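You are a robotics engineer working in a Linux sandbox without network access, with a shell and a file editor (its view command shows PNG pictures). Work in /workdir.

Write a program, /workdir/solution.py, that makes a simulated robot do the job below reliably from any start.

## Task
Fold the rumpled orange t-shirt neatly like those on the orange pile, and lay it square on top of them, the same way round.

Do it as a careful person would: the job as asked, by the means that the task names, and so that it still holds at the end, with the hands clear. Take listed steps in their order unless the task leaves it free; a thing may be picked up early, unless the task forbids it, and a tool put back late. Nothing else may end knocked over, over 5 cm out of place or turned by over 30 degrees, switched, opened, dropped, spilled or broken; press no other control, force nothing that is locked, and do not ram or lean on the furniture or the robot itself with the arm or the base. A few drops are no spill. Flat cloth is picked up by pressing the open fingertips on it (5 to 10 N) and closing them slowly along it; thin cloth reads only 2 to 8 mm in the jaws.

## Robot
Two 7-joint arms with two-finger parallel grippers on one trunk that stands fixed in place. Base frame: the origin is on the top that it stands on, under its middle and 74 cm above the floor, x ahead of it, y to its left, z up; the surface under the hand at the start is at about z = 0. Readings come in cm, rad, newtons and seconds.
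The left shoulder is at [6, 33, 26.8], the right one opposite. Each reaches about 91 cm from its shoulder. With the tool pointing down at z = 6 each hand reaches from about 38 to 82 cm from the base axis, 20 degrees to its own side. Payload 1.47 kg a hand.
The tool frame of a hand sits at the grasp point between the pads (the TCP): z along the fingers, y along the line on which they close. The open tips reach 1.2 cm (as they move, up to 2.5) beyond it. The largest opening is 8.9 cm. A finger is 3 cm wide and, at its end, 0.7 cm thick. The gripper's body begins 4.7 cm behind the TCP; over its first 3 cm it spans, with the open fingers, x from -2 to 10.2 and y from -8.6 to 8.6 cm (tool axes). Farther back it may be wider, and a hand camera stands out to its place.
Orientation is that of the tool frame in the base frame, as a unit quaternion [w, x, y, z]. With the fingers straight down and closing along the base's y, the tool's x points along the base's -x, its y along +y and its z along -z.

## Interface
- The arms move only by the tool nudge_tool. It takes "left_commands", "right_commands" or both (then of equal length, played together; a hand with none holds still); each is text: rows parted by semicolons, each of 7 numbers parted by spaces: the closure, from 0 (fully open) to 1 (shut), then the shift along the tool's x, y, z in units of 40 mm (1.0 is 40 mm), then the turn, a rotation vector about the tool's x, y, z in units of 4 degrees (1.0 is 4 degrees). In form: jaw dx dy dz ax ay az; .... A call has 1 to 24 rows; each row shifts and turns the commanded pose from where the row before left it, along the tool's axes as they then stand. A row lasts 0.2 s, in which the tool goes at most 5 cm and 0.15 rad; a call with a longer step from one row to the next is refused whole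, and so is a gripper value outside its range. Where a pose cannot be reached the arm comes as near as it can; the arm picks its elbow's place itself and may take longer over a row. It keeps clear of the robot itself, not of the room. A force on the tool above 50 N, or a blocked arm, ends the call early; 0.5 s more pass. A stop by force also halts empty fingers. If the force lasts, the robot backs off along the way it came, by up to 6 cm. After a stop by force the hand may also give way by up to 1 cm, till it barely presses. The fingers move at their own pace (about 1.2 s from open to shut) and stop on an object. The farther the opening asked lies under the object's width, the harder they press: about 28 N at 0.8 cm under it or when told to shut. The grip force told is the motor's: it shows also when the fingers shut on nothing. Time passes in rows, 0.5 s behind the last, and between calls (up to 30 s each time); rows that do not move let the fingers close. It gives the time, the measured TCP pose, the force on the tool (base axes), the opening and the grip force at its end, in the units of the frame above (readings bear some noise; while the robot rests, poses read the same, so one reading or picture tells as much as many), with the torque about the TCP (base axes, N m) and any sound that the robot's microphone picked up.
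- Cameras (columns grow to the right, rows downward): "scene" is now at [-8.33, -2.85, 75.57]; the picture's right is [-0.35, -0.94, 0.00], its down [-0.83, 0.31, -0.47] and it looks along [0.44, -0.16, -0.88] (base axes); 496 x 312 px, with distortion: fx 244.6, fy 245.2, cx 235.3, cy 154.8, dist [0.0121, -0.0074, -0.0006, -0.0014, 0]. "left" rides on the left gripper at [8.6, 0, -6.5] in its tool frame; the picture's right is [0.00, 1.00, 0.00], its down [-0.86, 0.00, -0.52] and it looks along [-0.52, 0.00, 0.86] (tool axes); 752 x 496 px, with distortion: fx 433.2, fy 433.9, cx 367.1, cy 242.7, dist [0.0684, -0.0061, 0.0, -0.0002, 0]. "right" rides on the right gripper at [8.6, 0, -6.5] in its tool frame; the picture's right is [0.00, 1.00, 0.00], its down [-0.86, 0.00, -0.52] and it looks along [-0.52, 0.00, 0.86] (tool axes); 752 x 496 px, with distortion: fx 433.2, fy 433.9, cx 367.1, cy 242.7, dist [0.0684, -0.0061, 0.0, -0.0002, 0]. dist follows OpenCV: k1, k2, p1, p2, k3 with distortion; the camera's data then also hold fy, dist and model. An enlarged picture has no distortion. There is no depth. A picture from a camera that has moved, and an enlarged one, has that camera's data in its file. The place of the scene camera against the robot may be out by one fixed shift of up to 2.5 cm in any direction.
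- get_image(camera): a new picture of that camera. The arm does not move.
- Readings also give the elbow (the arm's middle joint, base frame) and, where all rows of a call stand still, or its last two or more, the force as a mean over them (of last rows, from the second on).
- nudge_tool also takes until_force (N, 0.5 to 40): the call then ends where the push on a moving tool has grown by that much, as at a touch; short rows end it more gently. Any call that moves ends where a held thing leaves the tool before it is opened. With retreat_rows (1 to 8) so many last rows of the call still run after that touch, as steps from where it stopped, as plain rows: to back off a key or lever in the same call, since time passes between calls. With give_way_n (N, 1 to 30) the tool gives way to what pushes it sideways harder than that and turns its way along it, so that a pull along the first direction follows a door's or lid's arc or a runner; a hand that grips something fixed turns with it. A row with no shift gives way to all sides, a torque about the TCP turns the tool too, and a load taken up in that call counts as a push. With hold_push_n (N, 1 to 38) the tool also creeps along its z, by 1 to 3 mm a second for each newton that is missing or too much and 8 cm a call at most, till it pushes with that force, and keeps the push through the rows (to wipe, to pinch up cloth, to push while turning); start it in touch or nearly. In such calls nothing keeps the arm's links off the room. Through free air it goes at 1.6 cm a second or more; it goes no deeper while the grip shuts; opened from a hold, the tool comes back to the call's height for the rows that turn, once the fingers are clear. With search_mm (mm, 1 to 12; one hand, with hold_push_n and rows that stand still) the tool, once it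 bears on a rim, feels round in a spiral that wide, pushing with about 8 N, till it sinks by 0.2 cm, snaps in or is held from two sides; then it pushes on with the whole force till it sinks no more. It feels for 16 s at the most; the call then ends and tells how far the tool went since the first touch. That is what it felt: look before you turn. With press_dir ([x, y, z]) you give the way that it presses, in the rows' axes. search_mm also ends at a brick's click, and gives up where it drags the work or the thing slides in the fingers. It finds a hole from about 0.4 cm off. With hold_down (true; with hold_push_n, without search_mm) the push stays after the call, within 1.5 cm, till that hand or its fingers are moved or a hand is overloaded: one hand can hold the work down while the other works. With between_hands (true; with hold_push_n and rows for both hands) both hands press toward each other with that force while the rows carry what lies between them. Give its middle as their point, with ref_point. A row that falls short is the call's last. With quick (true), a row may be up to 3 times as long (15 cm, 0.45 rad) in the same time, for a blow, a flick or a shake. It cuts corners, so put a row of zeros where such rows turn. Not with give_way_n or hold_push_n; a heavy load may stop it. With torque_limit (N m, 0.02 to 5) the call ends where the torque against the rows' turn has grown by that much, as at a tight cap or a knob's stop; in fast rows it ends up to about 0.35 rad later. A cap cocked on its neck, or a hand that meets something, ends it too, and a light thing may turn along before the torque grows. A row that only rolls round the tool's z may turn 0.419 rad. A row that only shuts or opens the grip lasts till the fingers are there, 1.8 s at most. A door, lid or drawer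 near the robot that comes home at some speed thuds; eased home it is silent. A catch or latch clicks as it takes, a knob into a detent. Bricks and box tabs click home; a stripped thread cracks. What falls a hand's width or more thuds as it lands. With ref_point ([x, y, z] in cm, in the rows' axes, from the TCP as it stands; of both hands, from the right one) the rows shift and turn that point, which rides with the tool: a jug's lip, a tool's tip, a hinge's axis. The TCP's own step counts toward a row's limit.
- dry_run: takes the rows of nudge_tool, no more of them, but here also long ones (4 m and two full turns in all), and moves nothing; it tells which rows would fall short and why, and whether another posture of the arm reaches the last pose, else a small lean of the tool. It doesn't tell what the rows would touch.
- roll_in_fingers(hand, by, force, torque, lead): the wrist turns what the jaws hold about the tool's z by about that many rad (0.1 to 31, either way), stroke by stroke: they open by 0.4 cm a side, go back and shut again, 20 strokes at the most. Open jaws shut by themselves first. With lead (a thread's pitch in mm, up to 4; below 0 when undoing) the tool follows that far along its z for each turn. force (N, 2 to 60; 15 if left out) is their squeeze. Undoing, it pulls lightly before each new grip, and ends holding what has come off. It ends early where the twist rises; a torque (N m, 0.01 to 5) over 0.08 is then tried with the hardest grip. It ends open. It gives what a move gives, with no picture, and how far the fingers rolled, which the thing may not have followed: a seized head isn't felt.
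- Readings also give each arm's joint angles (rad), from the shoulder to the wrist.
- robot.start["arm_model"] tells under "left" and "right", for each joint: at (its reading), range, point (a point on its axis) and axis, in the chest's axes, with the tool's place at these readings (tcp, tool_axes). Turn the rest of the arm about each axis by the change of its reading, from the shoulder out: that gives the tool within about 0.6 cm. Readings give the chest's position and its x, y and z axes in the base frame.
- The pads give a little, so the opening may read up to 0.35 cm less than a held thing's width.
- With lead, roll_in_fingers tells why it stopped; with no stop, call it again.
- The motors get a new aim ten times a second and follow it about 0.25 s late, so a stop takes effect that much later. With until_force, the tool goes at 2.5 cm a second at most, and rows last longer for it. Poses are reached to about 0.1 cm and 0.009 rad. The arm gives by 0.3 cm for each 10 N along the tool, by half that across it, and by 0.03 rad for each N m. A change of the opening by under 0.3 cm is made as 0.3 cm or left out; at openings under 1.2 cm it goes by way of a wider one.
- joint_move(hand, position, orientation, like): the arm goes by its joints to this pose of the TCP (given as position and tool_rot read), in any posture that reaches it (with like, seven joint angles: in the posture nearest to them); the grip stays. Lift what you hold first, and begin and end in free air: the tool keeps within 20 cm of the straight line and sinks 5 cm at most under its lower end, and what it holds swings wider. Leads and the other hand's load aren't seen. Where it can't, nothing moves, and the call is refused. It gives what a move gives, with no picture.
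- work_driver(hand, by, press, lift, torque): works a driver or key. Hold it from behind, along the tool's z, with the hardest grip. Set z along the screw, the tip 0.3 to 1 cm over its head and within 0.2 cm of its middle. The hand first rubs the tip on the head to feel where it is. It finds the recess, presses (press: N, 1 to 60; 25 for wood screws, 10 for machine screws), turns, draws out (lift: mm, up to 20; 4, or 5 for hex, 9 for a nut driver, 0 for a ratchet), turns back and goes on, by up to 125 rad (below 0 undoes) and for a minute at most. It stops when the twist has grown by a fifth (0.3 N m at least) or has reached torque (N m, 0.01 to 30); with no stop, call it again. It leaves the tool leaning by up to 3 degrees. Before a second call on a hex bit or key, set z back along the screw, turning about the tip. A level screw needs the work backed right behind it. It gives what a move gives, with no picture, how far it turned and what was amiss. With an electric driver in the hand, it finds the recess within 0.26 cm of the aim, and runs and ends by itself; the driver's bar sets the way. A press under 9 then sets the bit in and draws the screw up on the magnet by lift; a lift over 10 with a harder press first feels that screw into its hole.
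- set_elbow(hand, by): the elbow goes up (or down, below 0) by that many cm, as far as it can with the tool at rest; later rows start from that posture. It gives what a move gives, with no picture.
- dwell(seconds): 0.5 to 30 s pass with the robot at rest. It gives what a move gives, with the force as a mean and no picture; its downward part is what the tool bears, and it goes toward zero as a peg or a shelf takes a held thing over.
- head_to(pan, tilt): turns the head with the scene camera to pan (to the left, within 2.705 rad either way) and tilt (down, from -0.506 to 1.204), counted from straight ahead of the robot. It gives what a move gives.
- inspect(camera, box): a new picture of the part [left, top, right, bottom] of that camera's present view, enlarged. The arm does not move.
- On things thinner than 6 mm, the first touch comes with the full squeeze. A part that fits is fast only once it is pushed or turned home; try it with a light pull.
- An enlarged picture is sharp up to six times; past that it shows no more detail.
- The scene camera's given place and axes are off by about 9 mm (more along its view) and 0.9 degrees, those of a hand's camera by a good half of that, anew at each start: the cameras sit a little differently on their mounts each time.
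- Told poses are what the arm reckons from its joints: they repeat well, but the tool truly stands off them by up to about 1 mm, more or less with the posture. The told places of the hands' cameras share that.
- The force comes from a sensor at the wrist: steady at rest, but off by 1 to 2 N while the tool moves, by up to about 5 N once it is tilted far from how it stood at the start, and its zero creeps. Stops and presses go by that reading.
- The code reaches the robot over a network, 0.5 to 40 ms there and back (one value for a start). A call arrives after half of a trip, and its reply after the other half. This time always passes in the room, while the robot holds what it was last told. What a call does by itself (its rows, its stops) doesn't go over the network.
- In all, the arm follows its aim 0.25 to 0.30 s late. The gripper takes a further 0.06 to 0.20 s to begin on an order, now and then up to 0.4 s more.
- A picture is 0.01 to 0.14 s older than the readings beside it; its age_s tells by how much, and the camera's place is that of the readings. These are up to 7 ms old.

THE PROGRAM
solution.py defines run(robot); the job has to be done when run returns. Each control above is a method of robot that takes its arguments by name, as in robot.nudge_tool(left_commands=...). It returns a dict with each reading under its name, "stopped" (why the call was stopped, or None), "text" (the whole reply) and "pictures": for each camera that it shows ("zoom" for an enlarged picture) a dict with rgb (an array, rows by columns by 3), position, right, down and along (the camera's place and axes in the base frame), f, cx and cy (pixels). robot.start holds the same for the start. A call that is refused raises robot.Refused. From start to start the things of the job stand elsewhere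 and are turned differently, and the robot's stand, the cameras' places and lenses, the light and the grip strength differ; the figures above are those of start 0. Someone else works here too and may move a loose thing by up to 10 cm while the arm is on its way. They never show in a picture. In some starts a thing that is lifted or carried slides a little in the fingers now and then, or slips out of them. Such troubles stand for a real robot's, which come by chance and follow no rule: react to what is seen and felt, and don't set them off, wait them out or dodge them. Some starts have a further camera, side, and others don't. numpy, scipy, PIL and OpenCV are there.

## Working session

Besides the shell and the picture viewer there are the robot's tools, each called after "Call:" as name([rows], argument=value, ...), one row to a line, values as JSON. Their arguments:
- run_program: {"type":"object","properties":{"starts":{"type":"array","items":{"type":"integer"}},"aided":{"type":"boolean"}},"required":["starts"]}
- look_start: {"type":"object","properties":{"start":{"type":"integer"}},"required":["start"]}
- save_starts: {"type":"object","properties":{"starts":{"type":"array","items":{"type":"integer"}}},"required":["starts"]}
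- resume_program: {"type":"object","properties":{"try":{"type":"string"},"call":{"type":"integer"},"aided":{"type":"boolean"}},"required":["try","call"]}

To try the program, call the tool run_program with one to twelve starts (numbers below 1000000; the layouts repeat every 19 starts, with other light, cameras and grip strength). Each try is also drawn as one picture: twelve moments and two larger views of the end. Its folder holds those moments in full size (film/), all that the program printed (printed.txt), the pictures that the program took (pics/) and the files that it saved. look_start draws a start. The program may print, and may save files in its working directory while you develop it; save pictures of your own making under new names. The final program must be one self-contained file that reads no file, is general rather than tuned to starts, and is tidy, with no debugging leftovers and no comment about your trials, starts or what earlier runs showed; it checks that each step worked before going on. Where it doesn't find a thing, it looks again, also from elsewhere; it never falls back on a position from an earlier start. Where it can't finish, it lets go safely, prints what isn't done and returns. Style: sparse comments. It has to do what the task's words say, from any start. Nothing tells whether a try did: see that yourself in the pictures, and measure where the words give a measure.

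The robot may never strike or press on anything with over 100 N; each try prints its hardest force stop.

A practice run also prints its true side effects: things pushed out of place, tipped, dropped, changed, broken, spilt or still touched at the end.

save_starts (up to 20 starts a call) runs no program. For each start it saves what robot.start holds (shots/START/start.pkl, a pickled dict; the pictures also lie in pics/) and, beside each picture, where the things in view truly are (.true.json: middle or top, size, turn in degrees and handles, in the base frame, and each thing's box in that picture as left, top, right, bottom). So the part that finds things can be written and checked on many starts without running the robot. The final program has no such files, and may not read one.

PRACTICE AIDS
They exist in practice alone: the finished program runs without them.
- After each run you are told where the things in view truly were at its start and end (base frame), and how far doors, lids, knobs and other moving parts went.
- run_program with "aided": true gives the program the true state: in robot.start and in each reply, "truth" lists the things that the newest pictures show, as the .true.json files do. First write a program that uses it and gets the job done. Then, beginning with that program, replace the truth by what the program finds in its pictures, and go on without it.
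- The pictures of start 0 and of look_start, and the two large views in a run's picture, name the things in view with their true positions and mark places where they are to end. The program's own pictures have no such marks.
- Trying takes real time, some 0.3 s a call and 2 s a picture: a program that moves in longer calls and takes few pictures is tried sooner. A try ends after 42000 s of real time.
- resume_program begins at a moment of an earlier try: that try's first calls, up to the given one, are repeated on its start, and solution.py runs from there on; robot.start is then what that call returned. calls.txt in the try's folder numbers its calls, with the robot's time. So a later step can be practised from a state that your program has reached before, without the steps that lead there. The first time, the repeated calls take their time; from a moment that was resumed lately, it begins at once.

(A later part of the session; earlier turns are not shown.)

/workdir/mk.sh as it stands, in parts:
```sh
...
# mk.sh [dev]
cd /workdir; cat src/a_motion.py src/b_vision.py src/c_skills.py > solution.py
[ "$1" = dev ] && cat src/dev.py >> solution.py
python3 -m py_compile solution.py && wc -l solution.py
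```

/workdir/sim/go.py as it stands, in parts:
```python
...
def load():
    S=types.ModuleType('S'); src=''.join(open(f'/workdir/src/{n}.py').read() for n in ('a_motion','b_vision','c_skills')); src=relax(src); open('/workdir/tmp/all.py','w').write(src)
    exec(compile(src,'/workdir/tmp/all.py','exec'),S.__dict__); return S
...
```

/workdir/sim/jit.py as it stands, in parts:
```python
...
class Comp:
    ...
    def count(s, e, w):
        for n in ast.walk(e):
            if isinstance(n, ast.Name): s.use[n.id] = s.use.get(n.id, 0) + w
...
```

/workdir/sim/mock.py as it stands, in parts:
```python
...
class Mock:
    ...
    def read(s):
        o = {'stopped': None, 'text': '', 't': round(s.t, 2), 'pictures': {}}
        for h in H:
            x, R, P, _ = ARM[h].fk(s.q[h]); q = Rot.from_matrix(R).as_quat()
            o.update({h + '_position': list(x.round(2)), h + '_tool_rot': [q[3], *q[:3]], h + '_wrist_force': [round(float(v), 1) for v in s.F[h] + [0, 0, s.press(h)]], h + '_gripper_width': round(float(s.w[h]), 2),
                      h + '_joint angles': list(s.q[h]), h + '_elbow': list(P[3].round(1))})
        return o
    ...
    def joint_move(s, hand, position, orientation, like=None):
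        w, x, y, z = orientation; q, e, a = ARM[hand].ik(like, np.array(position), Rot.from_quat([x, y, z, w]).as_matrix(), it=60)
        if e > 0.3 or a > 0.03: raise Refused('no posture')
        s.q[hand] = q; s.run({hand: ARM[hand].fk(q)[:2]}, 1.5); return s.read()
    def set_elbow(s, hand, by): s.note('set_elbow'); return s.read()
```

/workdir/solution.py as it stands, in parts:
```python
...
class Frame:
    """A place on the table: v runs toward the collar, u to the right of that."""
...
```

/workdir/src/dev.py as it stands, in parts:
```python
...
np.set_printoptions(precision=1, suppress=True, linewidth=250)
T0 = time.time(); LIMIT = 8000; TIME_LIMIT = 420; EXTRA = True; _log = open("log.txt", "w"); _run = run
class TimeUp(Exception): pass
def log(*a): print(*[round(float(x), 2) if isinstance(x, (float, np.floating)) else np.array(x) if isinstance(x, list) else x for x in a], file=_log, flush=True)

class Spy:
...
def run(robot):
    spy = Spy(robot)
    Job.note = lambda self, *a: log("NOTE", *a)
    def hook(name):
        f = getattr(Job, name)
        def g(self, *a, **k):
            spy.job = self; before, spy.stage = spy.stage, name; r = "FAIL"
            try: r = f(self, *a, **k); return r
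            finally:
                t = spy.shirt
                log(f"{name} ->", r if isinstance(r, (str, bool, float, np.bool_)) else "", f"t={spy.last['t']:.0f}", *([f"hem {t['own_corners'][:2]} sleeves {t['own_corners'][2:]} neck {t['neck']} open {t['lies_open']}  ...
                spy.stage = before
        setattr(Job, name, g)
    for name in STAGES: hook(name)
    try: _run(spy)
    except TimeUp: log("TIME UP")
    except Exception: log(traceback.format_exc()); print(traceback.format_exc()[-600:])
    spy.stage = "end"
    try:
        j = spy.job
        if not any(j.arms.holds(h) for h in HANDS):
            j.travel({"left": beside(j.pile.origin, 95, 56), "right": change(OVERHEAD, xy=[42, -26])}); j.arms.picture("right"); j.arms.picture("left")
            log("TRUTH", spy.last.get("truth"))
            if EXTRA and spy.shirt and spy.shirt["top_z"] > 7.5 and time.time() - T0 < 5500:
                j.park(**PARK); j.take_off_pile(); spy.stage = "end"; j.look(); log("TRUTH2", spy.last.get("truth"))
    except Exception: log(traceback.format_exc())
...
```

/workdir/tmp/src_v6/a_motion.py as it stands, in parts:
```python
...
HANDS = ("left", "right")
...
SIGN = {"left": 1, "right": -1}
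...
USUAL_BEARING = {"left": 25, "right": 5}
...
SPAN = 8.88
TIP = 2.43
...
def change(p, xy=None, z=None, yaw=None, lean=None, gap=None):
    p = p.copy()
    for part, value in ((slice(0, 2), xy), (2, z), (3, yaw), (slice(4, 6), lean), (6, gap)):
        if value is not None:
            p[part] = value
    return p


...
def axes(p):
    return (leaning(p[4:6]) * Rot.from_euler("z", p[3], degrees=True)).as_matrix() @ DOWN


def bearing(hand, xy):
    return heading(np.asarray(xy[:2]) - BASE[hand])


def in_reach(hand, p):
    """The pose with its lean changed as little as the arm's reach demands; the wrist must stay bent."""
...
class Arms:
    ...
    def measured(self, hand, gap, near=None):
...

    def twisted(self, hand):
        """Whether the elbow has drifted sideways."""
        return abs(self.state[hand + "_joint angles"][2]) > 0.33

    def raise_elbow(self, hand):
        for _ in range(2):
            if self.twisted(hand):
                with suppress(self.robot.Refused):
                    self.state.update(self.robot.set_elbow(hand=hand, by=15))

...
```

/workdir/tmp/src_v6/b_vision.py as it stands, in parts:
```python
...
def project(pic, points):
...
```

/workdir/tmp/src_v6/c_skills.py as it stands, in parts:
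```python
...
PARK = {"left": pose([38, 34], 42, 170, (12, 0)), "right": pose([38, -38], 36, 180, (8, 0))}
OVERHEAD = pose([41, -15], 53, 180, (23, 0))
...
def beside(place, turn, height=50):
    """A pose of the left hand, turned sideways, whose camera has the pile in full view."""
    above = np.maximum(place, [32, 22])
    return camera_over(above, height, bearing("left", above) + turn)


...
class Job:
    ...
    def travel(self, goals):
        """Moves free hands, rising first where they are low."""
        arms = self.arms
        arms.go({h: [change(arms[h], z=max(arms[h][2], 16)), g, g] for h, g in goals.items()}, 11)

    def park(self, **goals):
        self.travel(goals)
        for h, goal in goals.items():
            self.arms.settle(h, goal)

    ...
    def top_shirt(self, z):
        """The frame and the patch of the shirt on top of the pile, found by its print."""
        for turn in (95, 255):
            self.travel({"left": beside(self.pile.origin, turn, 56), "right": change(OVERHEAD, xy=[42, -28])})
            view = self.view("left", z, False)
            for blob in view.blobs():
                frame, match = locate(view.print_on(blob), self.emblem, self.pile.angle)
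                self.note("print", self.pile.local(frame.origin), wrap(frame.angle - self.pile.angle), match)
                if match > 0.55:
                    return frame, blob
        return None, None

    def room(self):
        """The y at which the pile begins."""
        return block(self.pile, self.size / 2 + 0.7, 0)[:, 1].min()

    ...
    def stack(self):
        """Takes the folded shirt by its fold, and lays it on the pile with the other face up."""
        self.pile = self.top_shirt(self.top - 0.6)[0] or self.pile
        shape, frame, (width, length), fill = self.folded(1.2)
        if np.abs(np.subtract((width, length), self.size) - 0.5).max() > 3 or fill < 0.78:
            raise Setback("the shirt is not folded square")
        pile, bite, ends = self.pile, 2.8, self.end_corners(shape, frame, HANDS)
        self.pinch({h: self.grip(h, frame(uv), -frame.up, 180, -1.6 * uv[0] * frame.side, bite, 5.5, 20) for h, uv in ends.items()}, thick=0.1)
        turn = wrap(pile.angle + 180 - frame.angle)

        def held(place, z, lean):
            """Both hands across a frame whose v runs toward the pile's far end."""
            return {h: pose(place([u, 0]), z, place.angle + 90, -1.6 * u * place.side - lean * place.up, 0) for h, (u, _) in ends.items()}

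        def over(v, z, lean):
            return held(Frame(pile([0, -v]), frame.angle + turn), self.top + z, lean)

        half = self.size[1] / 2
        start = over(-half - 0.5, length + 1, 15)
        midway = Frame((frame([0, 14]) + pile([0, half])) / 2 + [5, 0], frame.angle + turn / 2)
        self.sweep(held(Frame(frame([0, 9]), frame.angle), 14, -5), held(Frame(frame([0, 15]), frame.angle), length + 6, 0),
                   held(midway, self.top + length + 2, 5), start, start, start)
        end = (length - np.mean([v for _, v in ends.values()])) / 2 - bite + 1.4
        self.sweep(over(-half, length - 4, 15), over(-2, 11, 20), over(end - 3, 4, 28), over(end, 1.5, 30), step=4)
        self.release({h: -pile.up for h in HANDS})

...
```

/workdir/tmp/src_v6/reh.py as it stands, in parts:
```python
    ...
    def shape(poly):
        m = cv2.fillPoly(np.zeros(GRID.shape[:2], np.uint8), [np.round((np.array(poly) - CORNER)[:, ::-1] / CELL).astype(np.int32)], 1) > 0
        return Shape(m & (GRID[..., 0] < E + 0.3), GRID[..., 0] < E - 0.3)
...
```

```bash
cd /workdir; python3 - <<'EOF'
import cv2,glob,numpy as np
a=[cv2.imread(f) for f in ['runs/017_start30/s169_stack.jpg','runs/017_start25/s179_stack.jpg'] if cv2.imread(f) is not None]
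if not a: print(sorted(glob.glob('runs/017_start30/s*stack*')),sorted(glob.glob('runs/017_start25/s*stack*')))
for s in (1,9,11,14,12,13):
    import pickle
    d=pickle.load(open(f'shots/{s}/start.pkl','rb'))
a=[cv2.resize(i,None,fx=600/i.shape[0],fy=600/i.shape[0]) for i in a]
cv2.imwrite('tmp/m.png',np.hstack(a)); print([i.shape for i in a])
EOF
```

```text
[(600, 943, 3), (600, 954, 3)]
```

View /workdir/tmp/m.png

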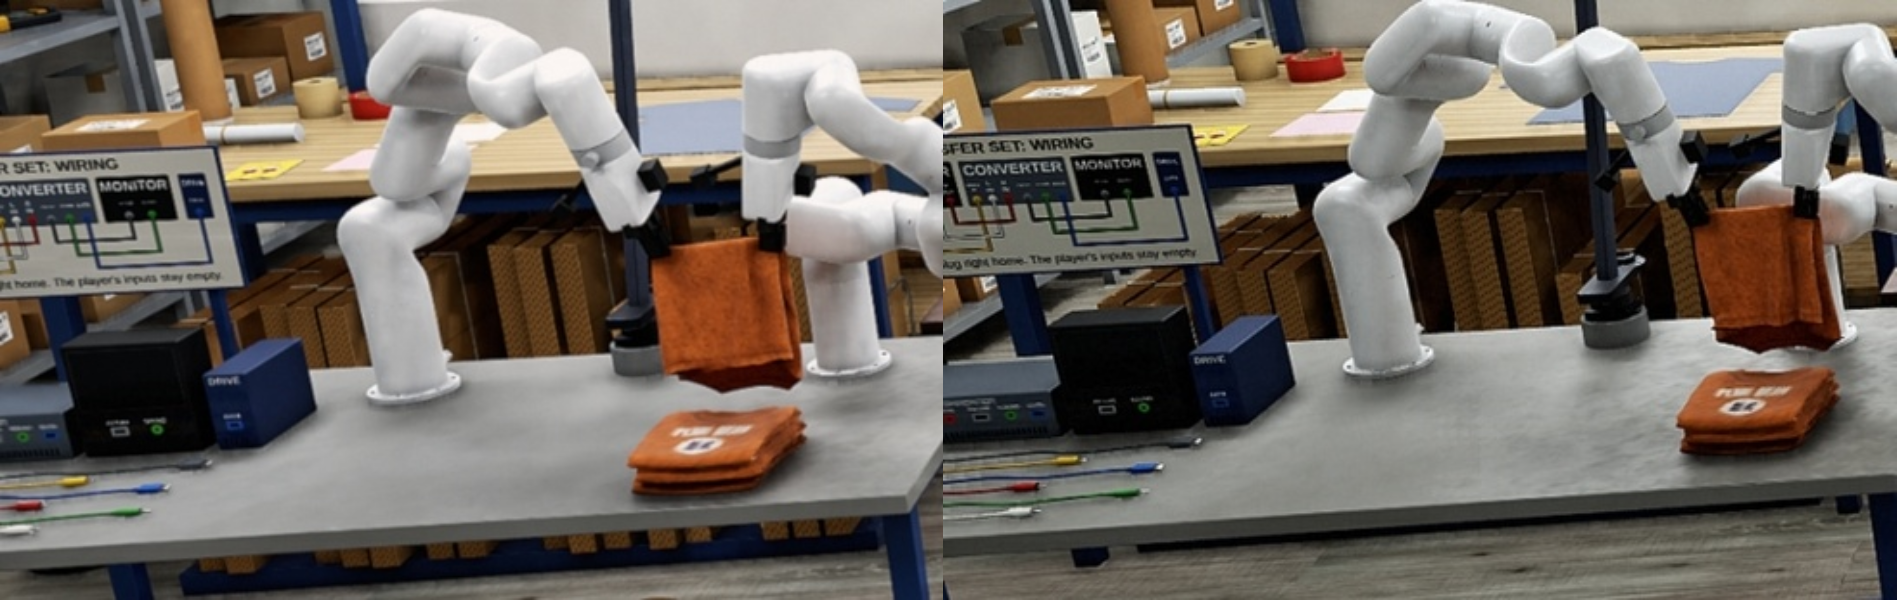

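```bash
cd /workdir; python3 - <<'EOF'
def sub(f,a,b):
    s=open(f).read(); assert s.count(a)==1,(f,a,s.count(a)); open(f,'w').write(s.replace(a,b))
A,C='src/a_motion.py','src/c_skills.py'
sub(A,'''        """Whether the elbow has drifted sideways."""
        return abs(self.state[hand + "_joint angles"][2]) > 0.33
''','''        """Whether the elbow has drifted sideways; there is least room on the right."""
        return abs(self.state[hand + "_joint angles"][2]) > 0.33 or self.state[hand + "_elbow"][1] < -37.5
''')
sub(C,'self.travel({"left": beside(self.pile.origin, turn, 56), "right": change(OVERHEAD, xy=[42, -28])})','self.park(left=beside(self.pile.origin, turn, 56), right=change(OVERHEAD, xy=[41, -19]))')
sub(C,'''bite, 5.5, 20) for h, uv in ends.items()}, thick=0.1)
''','''bite, 5.5, 20) for h, uv in ends.items()}, thick=0.1)
        self.arms.raise_elbow("left")
''')
sub('src/dev.py','j.travel({"left": beside(j.pile.origin, 95, 56), "right": change(OVERHEAD, xy=[42, -26])})','j.travel({"left": beside(j.pile.origin, 95, 56), "right": change(OVERHEAD, xy=[41, -19])})')
sub('src/dev.py','EXTRA = True','EXTRA = False')
EOF
cat > src/t3.py <<'EOF'

def test(robot):
    job = Job(robot); arms = job.arms; robot.cam = None
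    job.size = np.array([18.6, 22.3]); job.top = 6.2; job.edge = 57.5
    go = arms.go
    def safe(goals, *a, **k):
        goals = {h: [change(p, z=max(p[2], 11), gap=SPAN) for p in (g if isinstance(g, list) else [g])] for h, g in goals.items()}
        out = go(goals, *a, **k); rep("  go"); return out
    arms.go = safe
    def rep(tag):
        log("REP", tag, *[f"{h[0]} {arms[h][:3].round()} E{np.array(arms.state[h + '_elbow']).round()} q{np.array(arms.state[h + '_joint angles'][:4])}" for h in HANDS], "t", arms.state["t"])
    job.pinch = lambda grips, **k: arms.go({h: [change(arms[h], z=max(arms[h][2], 10)), change(g[0], z=12), change(g[0], z=0.5)] for h, g in grips.items()}, 9)
    def top_shirt(z):
        job.park(left=beside(job.pile.origin, 95, 56), right=change(OVERHEAD, xy=[41, -19])); rep("top"); return None, None
    def folded(z):
        job.park(left=PARK["left"], right=OVERHEAD); rep("look"); return None, Frame((35, -9.5), 90), (19, 22.8), 0.9
    job.top_shirt, job.folded = top_shirt, folded
    job.end_corners = lambda *a: {"left": np.array([-7.6, 0]), "right": np.array([7.6, 0])}
    up = arms.raise_elbow
    def raised(h): up(h); rep("up")
    arms.raise_elbow = raised
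    for place, yaw in (((41.6, 32.7), 178), ((47.4, 26.6), 179), ((29.3, 31), 201), ((32, 26), 164), ((37, 38.8), 196)):
        log("CASE", place); job.pile = Frame(place, yaw)
        job.stack(); top_shirt(0); job.park(**PARK); rep("end")
_run = test
EOF
./mk.sh dev; cat src/t3.py >> solution.py; python3 -m py_compile solution.py
```

```text
1105 solution.py
```

Call:
run_program(starts=[4], aided=true)

```text
start 4: the program ran to its end; ended at 149 s after 67 calls; force stops 0; side effects: none; picture: runs/018_start4/film.png
truly, at the start (base frame, cm): orange t-shirt middle [31.0, 2.2, 2.6], its own corners (two of the hem, then the upper outer ends) [[29.3, 3.0, 0.1], [32.2, -3.1, 0.1], [34.0, -6.9, 0.5], [25.1, 10.1, 0.1]], the middle of its top edge [30.0, -9.3, 0.1], 24% lying open; folded orange t-shirt middle [33.6, 31.8, 5.2], turned 103.0 degrees; folded orange t-shirt middle [33.0, 32.0, 3.1], turned 104.0 degrees; folded orange t-shirt middle [32.6, 31.1, 1.0], turned 102.0 degrees
truly, at the end (base frame, cm): orange t-shirt middle [31.0, 2.2, 2.6], its own corners (two of the hem, then the upper outer ends) [[29.3, 3.0, 0.1], [32.2, -3.1, 0.1], [34.0, -6.9, 0.5], [25.1, 10.1, 0.1]], the middle of its top edge [30.0, -9.3, 0.1], 24% lying open; folded orange t-shirt middle [33.6, 31.8, 5.2], turned 103.0 degrees; folded orange t-shirt middle [33.0, 32.0, 3.1], turned 104.0 degrees
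```

```bash
cd /workdir; grep -E "REP|CASE|REFUSED|stopped|Trace|Error" runs/018_start4/log.txt | sed 's/  */ /g' | cut -c1-170
```

```text
CASE (41.6, 32.7)
REP go l [41. 37. 44.] E[ 2. 38. 56.] q[ 0.4 -0.3 -0.6 1.7] r [ 41. -19. 53.] E[ -2. -35. 55.] q[ 0.3 -0.5 0.1 1.6] t 3.2
REP top l [41. 37. 44.] E[ 2. 37. 56.] q[ 0.3 -0.3 -0.5 1.7] r [ 41. -19. 53.] E[ -2. -35. 55.] q[ 0.3 -0.5 0.1 1.6] t 4.0
REP go l [38. 34. 42.] E[-7. 32. 53.] q[-0.1 -0.6 0. 2. ] r [ 41. -15. 53.] E[ -0. -34. 56.] q[ 0.4 -0.4 0.2 1.6] t 6.0
REP look l [38. 34. 42.] E[-7. 32. 53.] q[-0.1 -0.6 0. 2. ] r [ 41. -15. 53.] E[ -0. -34. 56.] q[ 0.4 -0.4 0.2 1.6] t 6.0
REP go l [27. -9. 11.] E[-2. 14. 49.] q[-0.9 -0.7 2. 1.9] r [43. -9. 11.] E[ 13. -30. 56.] q[ 0.4 0.1 -0. 2.3] t 8.6
REP up l [27. -9. 11.] E[ 6. 18. 52.] q[-1.4 -0.4 2.6 1.9] r [43. -9. 11.] E[ 13. -30. 56.] q[ 0.4 0.1 -0. 2.3] t 10.7
REP go l [30. 41. 30.] E[12. 62. 29.] q[-1.5 1.6 2.4 2.1] r [30. 26. 30.] E[ 15. -17. 50.] q[1. 0.5 0. 1.2] t 14.1
REP go l [52. 40. 11.] E[26. 55. 27.] q[-1. 1.6 1.9 1.4] r [51. 25. 11.] E[ 28. -14. 34.] q[0.7 1.2 0.1 0.6] t 17.4
REP go l [54. 40. 19.] E[29. 51. 33.] q[-0.8 1.4 1.9 1.1] r [54. 25. 19.] E[ 28. -16. 38.] q[0.7 1. 0.1 0.7] t 19.7
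REP go l [41. 37. 44.] E[17. 59. 37.] q[-1.3 1.4 2.5 1.6] r [ 41. -19. 53.] E[ -0. -38. 56.] q[ 0.7 -0.5 -0.1 1.6] t 22.9
REP top l [41. 37. 44.] E[ 2. 37. 56.] q[ 0.3 -0.3 -0.5 1.7] r [ 41. -19. 53.] E[ -2. -35. 55.] q[ 0.3 -0.5 0.1 1.6] t 28.4
REP go l [38. 34. 42.] E[-7. 32. 53.] q[-0.1 -0.6 0. 2. ] r [ 38. -38. 36.] E[ -7. -37. 53.] q[ 0.2 -0.7 -0.3 2.2] t 30.3
REP end l [38. 34. 42.] E[-7. 32. 53.] q[-0.1 -0.6 0. 2. ] r [ 38. -38. 36.] E[ -7. -37. 53.] q[ 0.2 -0.7 -0.3 2.2] t 30.3
CASE (47.4, 26.6)
REP go l [48. 31. 44.] E[ 9. 34. 56.] q[ 0.2 -0.1 -0.4 1.5] r [ 41. -19. 53.] E[ -2. -35. 55.] q[ 0.3 -0.4 0.1 1.6] t 33.2
REP top l [48. 31. 44.] E[ 9. 35. 56.] q[ 0.5 -0.1 -0.6 1.5] r [ 41. -19. 53.] E[ -2. -35. 55.] q[ 0.3 -0.4 0.1 1.6] t 34.4
REP go l [38. 34. 42.] E[-8. 35. 53.] q[ 0.1 -0.7 -0.1 2. ] r [ 41. -15. 53.] E[ -1. -34. 56.] q[ 0.3 -0.4 0.2 1.6] t 36.4
REP look l [38. 34. 42.] E[-8. 35. 53.] q[ 0.1 -0.7 -0.1 2. ] r [ 41. -15. 53.] E[ -1. -34. 56.] q[ 0.3 -0.4 0.2 1.6] t 36.4
REP go l [ 27. -10. 11.] E[20. 21. 51.] q[0.5 0.5 0.9 1.8] r [ 43. -10. 11.] E[ 13. -30. 56.] q[0.4 0.1 0. 2.3] t 39.0
REP up l [ 27. -10. 11.] E[12. 19. 52.] q[1. 0.4 0.2 1.9] r [ 43. -10. 11.] E[ 13. -30. 56.] q[0.4 0.1 0. 2.3] t 41.2
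REP go l [36. 34. 30.] E[ 5. 56. 46.] q[ 1.3 -1. -1. 2. ] r [36. 19. 30.] E[ 16. -20. 52.] q[0.9 0.4 0. 1.3] t 45.1
REP go l [58. 34. 11.] E[30. 47. 37.] q[ 2.4 -1.1 -1.9 1.2] r [57. 19. 11.] E[ 30. -17. 35.] q[0.6 1.1 0.1 0.7] t 48.4
REP go l [60. 34. 19.] E[30. 45. 40.] q[ 2.5 -1.1 -1.9 1. ] r [60. 19. 19.] E[ 29. -18. 38.] q[0.6 1. 0.1 0.7] t 50.7
REP go l [48. 31. 44.] E[12. 51. 50.] q[ 1.7 -0.8 -1.1 1.5] r [ 41. -19. 53.] E[ -1. -37. 56.] q[ 0.6 -0.5 -0. 1.6] t 53.3
REP top l [48. 31. 44.] E[ 9. 35. 56.] q[ 0.4 -0.1 -0.6 1.5] r [ 41. -19. 53.] E[ -1. -37. 56.] q[ 0.6 -0.5 -0. 1.6] t 55.4
REP go l [38. 34. 42.] E[-8. 35. 53.] q[ 0.1 -0.7 -0.1 2. ] r [ 38. -38. 36.] E[ -7. -43. 52.] q[ 0.5 -0.7 -0.4 2.2] t 57.3
REP end l [38. 34. 42.] E[-7. 36. 53.] q[ 0.1 -0.7 -0.1 2. ] r [ 38. -38. 36.] E[ -7. -39. 53.] q[ 0.3 -0.7 -0.3 2.2] t 58.2
CASE (29.3, 31)
REP go l [32. 35. 44.] E[-6. 45. 51.] q[ 0.6 -0.8 -0.6 1.9] r [ 41. -19. 53.] E[ -2. -36. 55.] q[ 0.4 -0.5 0.1 1.6] t 60.3
REP top l [32. 35. 44.] E[-6. 35. 54.] q[ 0. -0.6 -0.3 1.9] r [ 41. -19. 53.] E[ -2. -36. 55.] q[ 0.4 -0.5 0.1 1.6] t 61.7
REP go l [38. 34. 42.] E[-7. 27. 53.] q[-0.4 -0.7 0.2 2. ] r [ 41. -15. 53.] E[ -0. -35. 56.] q[ 0.4 -0.4 0.2 1.6] t 63.6
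REP look l [38. 34. 42.] E[-7. 27. 53.] q[-0.4 -0.7 0.2 2. ] r [ 41. -15. 53.] E[ -0. -35. 56.] q[ 0.4 -0.4 0.2 1.6] t 63.6
REP go l [ 27. -10. 11.] E[-5. 13. 45.] q[-0.8 -0.8 1.8 1.9] r [42. -9. 11.] E[ 13. -30. 56.] q[ 0.5 0.1 -0.1 2.3] t 66.1
REP up l [ 27. -10. 11.] E[10. 19. 53.] q[-1.8 -0.3 3. 1.9] r [42. -9. 11.] E[ 13. -30. 56.] q[ 0.5 0.1 -0.1 2.3] t 68.8
REP go l [16. 34. 30.] E[ 6. 63. 25.] q[-1.7 1.8 2.5 2.4] r [21. 20. 30.] E[ 12. -22. 54.] q[1.1 0.3 0.1 1.5] t 72.1
REP go l [16. 34. 26.] E[-15. 40. 47.] q[-2.9 1. 2.7 2.6] r [22. 20. 25.] E[ 12. -21. 54.] q[1.1 0.3 0.1 1.6] t 74.4
REP go l [18. 35. 34.] E[-11. 46. 48.] q[-2.6 0.9 2.6 2.3] r [24. 21. 33.] E[ 14. -20. 52.] q[1. 0.4 0.1 1.2] t 76.0
REP go l [32. 35. 44.] E[-5. 49. 49.] q[-2.3 0.9 2.5 1.9] r [ 41. -19. 53.] E[ 2. -40. 55.] q[ 0.9 -0.5 -0.2 1.6] t 78.7
REP top l [32. 35. 44.] E[-5. 35. 54.] q[ 0. -0.6 -0.3 1.9] r [ 41. -19. 53.] E[ -2. -35. 55.] q[ 0.3 -0.5 0.1 1.6] t 84.7
REP go l [38. 34. 42.] E[-7. 27. 53.] q[-0.4 -0.7 0.2 2. ] r [ 38. -38. 36.] E[ -7. -38. 53.] q[ 0.2 -0.7 -0.3 2.2] t 86.8
REP end l [38. 34. 42.] E[-7. 27. 53.] q[-0.4 -0.7 0.2 2. ] r [ 38. -38. 36.] E[ -7. -38. 53.] q[ 0.2 -0.7 -0.3 2.2] t 86.8
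CASE (32, 26)
REP go l [33. 30. 44.] E[-4. 35. 55.] q[ 0.1 -0.5 -0.2 1.9] r [ 41. -19. 53.] E[ -2. -35. 56.] q[ 0.3 -0.4 0.1 1.6] t 89.1
REP top l [33. 30. 44.] E[-4. 35. 55.] q[ 0.1 -0.5 -0.2 1.9] r [ 41. -19. 53.] E[ -2. -35. 56.] q[ 0.3 -0.4 0.1 1.6] t 89.1
REP go l [38. 34. 42.] E[-7. 27. 53.] q[-0.4 -0.7 0.2 2. ] r [ 41. -15. 53.] E[ -0. -34. 56.] q[ 0.3 -0.4 0.2 1.6] t 91.2
REP look l [38. 34. 42.] E[-7. 27. 53.] q[-0.4 -0.7 0.2 2. ] r [ 41. -15. 53.] E[ -0. -34. 56.] q[ 0.3 -0.4 0.2 1.6] t 91.2
REP go l [ 27. -10. 11.] E[-5. 13. 45.] q[-0.8 -0.8 1.8 1.9] r [43. -9. 11.] E[ 13. -30. 56.] q[ 0.4 0.1 -0. 2.3] t 93.6
REP up l [ 27. -10. 11.] E[10. 19. 53.] q[-1.8 -0.3 3.1 1.9] r [43. -9. 11.] E[ 13. -30. 56.] q[ 0.4 0.1 -0. 2.3] t 96.2
REP go l [23. 36. 30.] E[13. 62. 28.] q[-1.4 1.7 2.5 2.2] r [19. 22. 30.] E[ 9. -26. 55.] q[1. 0.1 0.2 1.7] t 99.8
REP go l [44. 31. 11.] E[21. 49. 47.] q[-1. 0.8 1.3 1.9] r [40. 16. 11.] E[ 22. -20. 48.] q[0.7 0.6 0.1 1.6] t 103.5
REP go l [46. 30. 19.] E[22. 47. 48.] q[-1. 0.7 1.3 1.7] r [42. 15. 19.] E[ 21. -21. 49.] q[0.6 0.5 0.1 1.4] t 105.2
REP go l [33. 30. 44.] E[ 1. 53. 48.] q[-2. 0.9 2.5 1.9] r [ 41. -19. 53.] E[ -0. -38. 55.] q[ 0.6 -0.5 -0.1 1.6] t 107.9
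REP top l [33. 30. 44.] E[-4. 39. 54.] q[ 0.4 -0.6 -0.4 1.9] r [ 41. -19. 53.] E[ -2. -35. 56.] q[ 0.3 -0.4 0.1 1.6] t 113.7
REP go l [38. 34. 42.] E[-7. 31. 53.] q[-0.1 -0.6 0. 2. ] r [ 38. -38. 36.] E[ -7. -38. 53.] q[ 0.2 -0.7 -0.3 2.2] t 115.9
REP end l [38. 34. 42.] E[-7. 31. 53.] q[-0.1 -0.6 0. 2. ] r [ 38. -38. 36.] E[ -7. -39. 53.] q[ 0.3 -0.7 -0.3 2.2] t 116.7
CASE (37, 38.8)
REP go l [36. 43. 44.] E[-4. 38. 54.] q[ 0.2 -0.5 -0.6 1.8] r [ 41. -19. 53.] E[ -2. -36. 55.] q[ 0.4 -0.5 0.1 1.6] t 119.2
REP top l [36. 43. 44.] E[-2. 35. 55.] q[-0. -0.4 -0.4 1.8] r [ 41. -19. 53.] E[ -2. -36. 55.] q[ 0.4 -0.5 0.1 1.6] t 120.2
REP go l [38. 34. 42.] E[-7. 28. 53.] q[-0.3 -0.7 0.2 2. ] r [ 41. -15. 53.] E[ -0. -35. 56.] q[ 0.4 -0.4 0.1 1.6] t 122.7
REP look l [38. 34. 42.] E[-7. 28. 53.] q[-0.3 -0.7 0.2 2. ] r [ 41. -15. 53.] E[ -0. -35. 56.] q[ 0.4 -0.4 0.1 1.6] t 122.7
REP go l [27. -9. 11.] E[-6. 13. 45.] q[-0.8 -0.8 1.8 1.9] r [ 43. -10. 11.] E[ 13. -30. 56.] q[ 0.5 0.1 -0.1 2.3] t 125.2
REP up l [27. -9. 11.] E[ 8. 18. 52.] q[-1.6 -0.4 2.8 1.9] r [ 43. -10. 11.] E[ 13. -30. 56.] q[ 0.5 0.1 -0.1 2.3] t 127.7
REP go l [24. 43. 30.] E[ 5. 63. 26.] q[-1.7 1.7 2.5 2.2] r [28. 28. 30.] E[ 16. -14. 48.] q[1.1 0.6 0. 1. ] t 131.0
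REP go l [44. 49. 11.] E[16. 61. 26.] q[-1.4 1.6 1.9 1.6] r [49. 34. 11.] E[ 26. -11. 30.] q[0.8 1.3 0.1 0.4] t 134.3
REP go l [47. 50. 19.] E[19. 59. 31.] q[-1.3 1.5 1.9 1.4] r [51. 35. 19.] E[ 27. -13. 34.] q[0.7 1.2 0.6 0.6] t 136.0
REP go l [36. 43. 44.] E[ 8. 61. 37.] q[-1.6 1.4 2.6 1.7] r [ 41. -19. 53.] E[ -3. -31. 55.] q[-0.1 -0.5 0.3 1.6] t 138.9
REP top l [36. 43. 44.] E[-2. 35. 55.] q[-0. -0.4 -0.4 1.8] r [ 41. -19. 53.] E[ -2. -35. 55.] q[ 0.3 -0.5 0.1 1.6] t 144.4
REP go l [38. 34. 42.] E[-7. 28. 53.] q[-0.3 -0.7 0.2 2. ] r [ 38. -38. 36.] E[ -7. -37. 53.] q[ 0.2 -0.7 -0.3 2.2] t 146.3
REP end l [38. 34. 42.] E[-7. 28. 53.] q[-0.3 -0.7 0.2 2. ] r [ 38. -38. 36.] E[ -7. -37. 53.] q[ 0.2 -0.7 -0.3 2.2] t 146.3
REP go l [36. 43. 44.] E[-2. 35. 55.] q[-0. -0.4 -0.4 1.8] r [ 41. -19. 53.] E[ -2. -35. 56.] q[ 0.3 -0.4 0.1 1.6] t 148.8
Traceback (most recent call last):
AttributeError: Can't get local object 'test.<locals>.<lambda>'
```

```bash
cd /workdir; python3 - <<'EOF'
import pickle,cv2,numpy as np,lib
ims=[]
for s,c in ((9,'scene'),(14,'scene'),(13,'side'),(12,'scene'),(3,'side'),(0,'scene')):
    p=pickle.load(open(f'shots/{s}/start.pkl','rb'))['pictures'][c]
    uv=lib.project(p,np.array([[x,y,z] for x in (-30,60) for y in (-70,110) for z in (-10,70)],float))
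    a,b=np.maximum(uv.min(0),0).astype(int),uv.max(0).astype(int)
    im=p['rgb'][a[1]:b[1],a[0]:b[0],::-1]; k=560/im.shape[1]; im=cv2.resize(im,None,fx=k,fy=k,interpolation=cv2.INTER_CUBIC)
    q=(lib.project(p,np.array([[10,70,24.]]))[0]-a)*k; cv2.circle(im,tuple(int(v) for v in q),6,(0,0,255),2)
    im=np.pad(im[:380],((0,max(380-im.shape[0],0)),(0,0),(0,0))); cv2.putText(im,str(s),(4,20),0,.7,(0,255,255),2); ims.append(im)
cv2.imwrite('tmp/m.png',np.vstack([np.hstack(ims[:3]),np.hstack(ims[3:])]))
EOF
```

```text
(no output)
```

View /workdir/tmp/m.png

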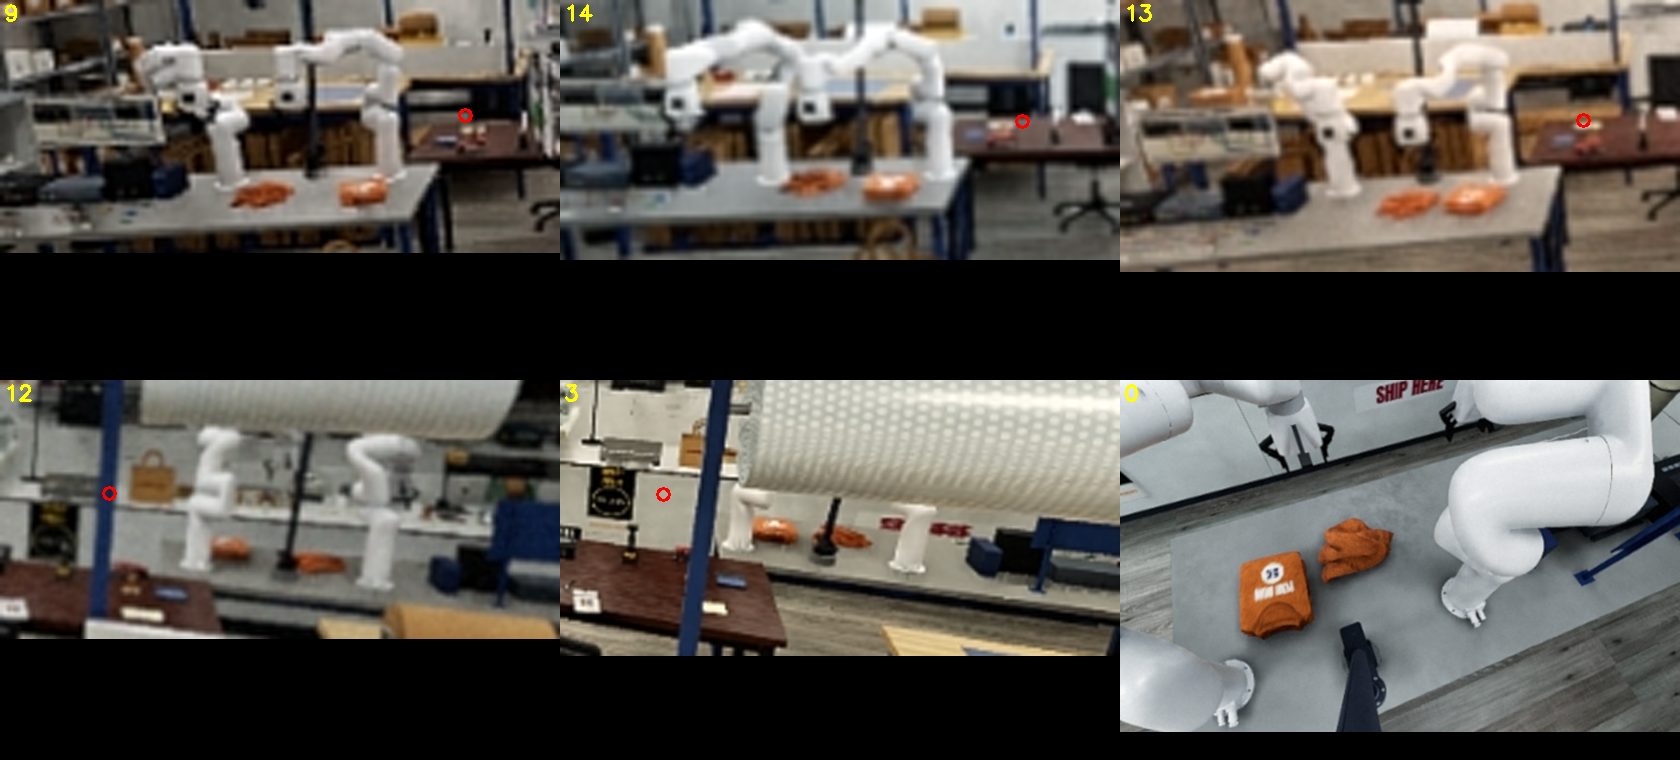

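```bash
cd /workdir; python3 - <<'EOF'
def sub(f,a,b):
    s=open(f).read(); assert s.count(a)==1,(f,a,s.count(a)); open(f,'w').write(s.replace(a,b))
A,C='src/a_motion.py','src/c_skills.py'
sub(C,'''        self.arms.raise_elbow("left")
''','')
s=open(A).read()
i=s.index('    def twisted(')
s=s[:i]+'''    def twisted(self, hand, usual=0):
        """Whether the upper arm has turned away from its usual angle. The right elbow has the least room."""
        twist = np.degrees(self.state[hand + "_joint angles"][2])
        return abs(twist - usual) > 16 or hand == "right" and (twist > 20 or self.state["right_elbow"][1] < -38.5)

    def raise_elbow(self, hand):
        for _ in range(2):
            if self.twisted(hand):
                with suppress(self.robot.Refused):
                    self.state.update(self.robot.set_elbow(hand=hand, by=15))

    def settle(self, hand, goal):
        """Goes by the joints to a pose in free air, if the hand is not there or its arm is twisted."""
        p = in_reach(hand, goal)
        R = axes(p)
        tcp, (x, y, z, w) = p[:3] - TIP * R[:, 2], Rot.from_matrix(R).as_quat().tolist()
        inward = -SIGN[hand] * bearing(hand, tcp - 27 * R[:, 2])
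        twist = (inward - USUAL_BEARING[hand]) / 2
        if not self.twisted(hand, twist) and np.linalg.norm(self.at[hand][:3] - p[:3]) < 3:
            return
        like = np.radians([inward - twist, -20, twist, 100, 0, 85, inward + SIGN[hand] * (p[3] - 180)])
        try:
            self.state.update(self.robot.joint_move(hand=hand, position=tcp.tolist(), orientation=[w, x, y, z], like=like.tolist()))
        except self.robot.Refused:
            self.raise_elbow(hand)
        self.at[hand] = self.measured(hand, self.at[hand][6])
'''
open(A,'w').write(s)
EOF
./mk.sh dev; python3 ov.py 017 6 3.2 20 25; cat ov.py | head -40
```

```text
1105 solution.py
"""ov.py run_prefix cols scale start[:from[:to]] ... : ortho views of all non-survey pictures"""
import sys,glob,pickle,cv2,numpy as np,pk,lib
r,cols,k=sys.argv[1],int(sys.argv[2]),float(sys.argv[3]); ims=[]
for a in sys.argv[4:]:
    p=a.split(':'); lo=int(p[1]) if len(p)>1 else 23; hi=int(p[2]) if len(p)>2 else 9999
    for f in sorted(glob.glob(f'/workdir/runs/{r}_start{p[0]}/v*.pkl')):
        n=int(f.split('/v')[-1][:3])
        if 'survey' in f or not lo<=n<=hi or 'lowest' in f or ('lay_by_side' in f and len(p)<4): continue
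        d=pickle.load(open(f,'rb')); j=d['job']; pic=lib.remounted(d['pic'],j['mount'][d['hand']])
        onpile=d['hand']=='left' and ('stack' in f or 'end' in f or 'check' in f)
        if 'end' in f and not onpile or ('stack' in f and onpile and len(p)<4): continue
        if onpile:
            o=j['pile'][0]; x0,x1,y0,y1=o[0]-20,o[0]+20,o[1]-24.4,o[1]+24.4; kk=k*54/40; z=7.5
        else: x0,x1,y0,y1=10,64,-48,18; kk=k; z=0.6
        im=pk.ortho(pic,x0,x1,y0,y1,kk,z); px=lambda p:(int((y1-p[1])*kk),int((x1-p[0])*kk))
        for x in range(-20,80,10):
            for y in range(-70,60,10): cv2.drawMarker(im,px((x,y)),(255,255,255),cv2.MARKER_CROSS,4,1)
        t=next((t for t in d.get('truth') or [] if t['name']=='orange t-shirt'),None)
        if t:
            for q,c in zip(t['own_corners']+[t['neck']],[(255,0,0),(255,0,0),(0,255,0),(0,255,0),(255,255,0)]): cv2.circle(im,px(q),3,c,1)
        if onpile:
            F=lib.Frame(*j['pile']); cv2.polylines(im,[np.array([px(F(j['size']/2*s)) for s in [(1,1),(1,-1),(-1,-1),(-1,1)]])],True,(255,0,255),1)
        cv2.putText(im,f.split('start')[-1][:-4],(4,14),0,0.5,(0,255,255),1); ims.append(im)
pk.grid(ims,cols)
```

```bash
cd /workdir; python3 ov.py 017 7 3.6 20:20:125 25:20:150 27:20:85 29:20:92 30:20:140 32:20:100; python3 -c "
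import cv2; print(cv2.imread('/workdir/tmp/m.png').shape)"
```

```text
(1365, 1666, 3)
```

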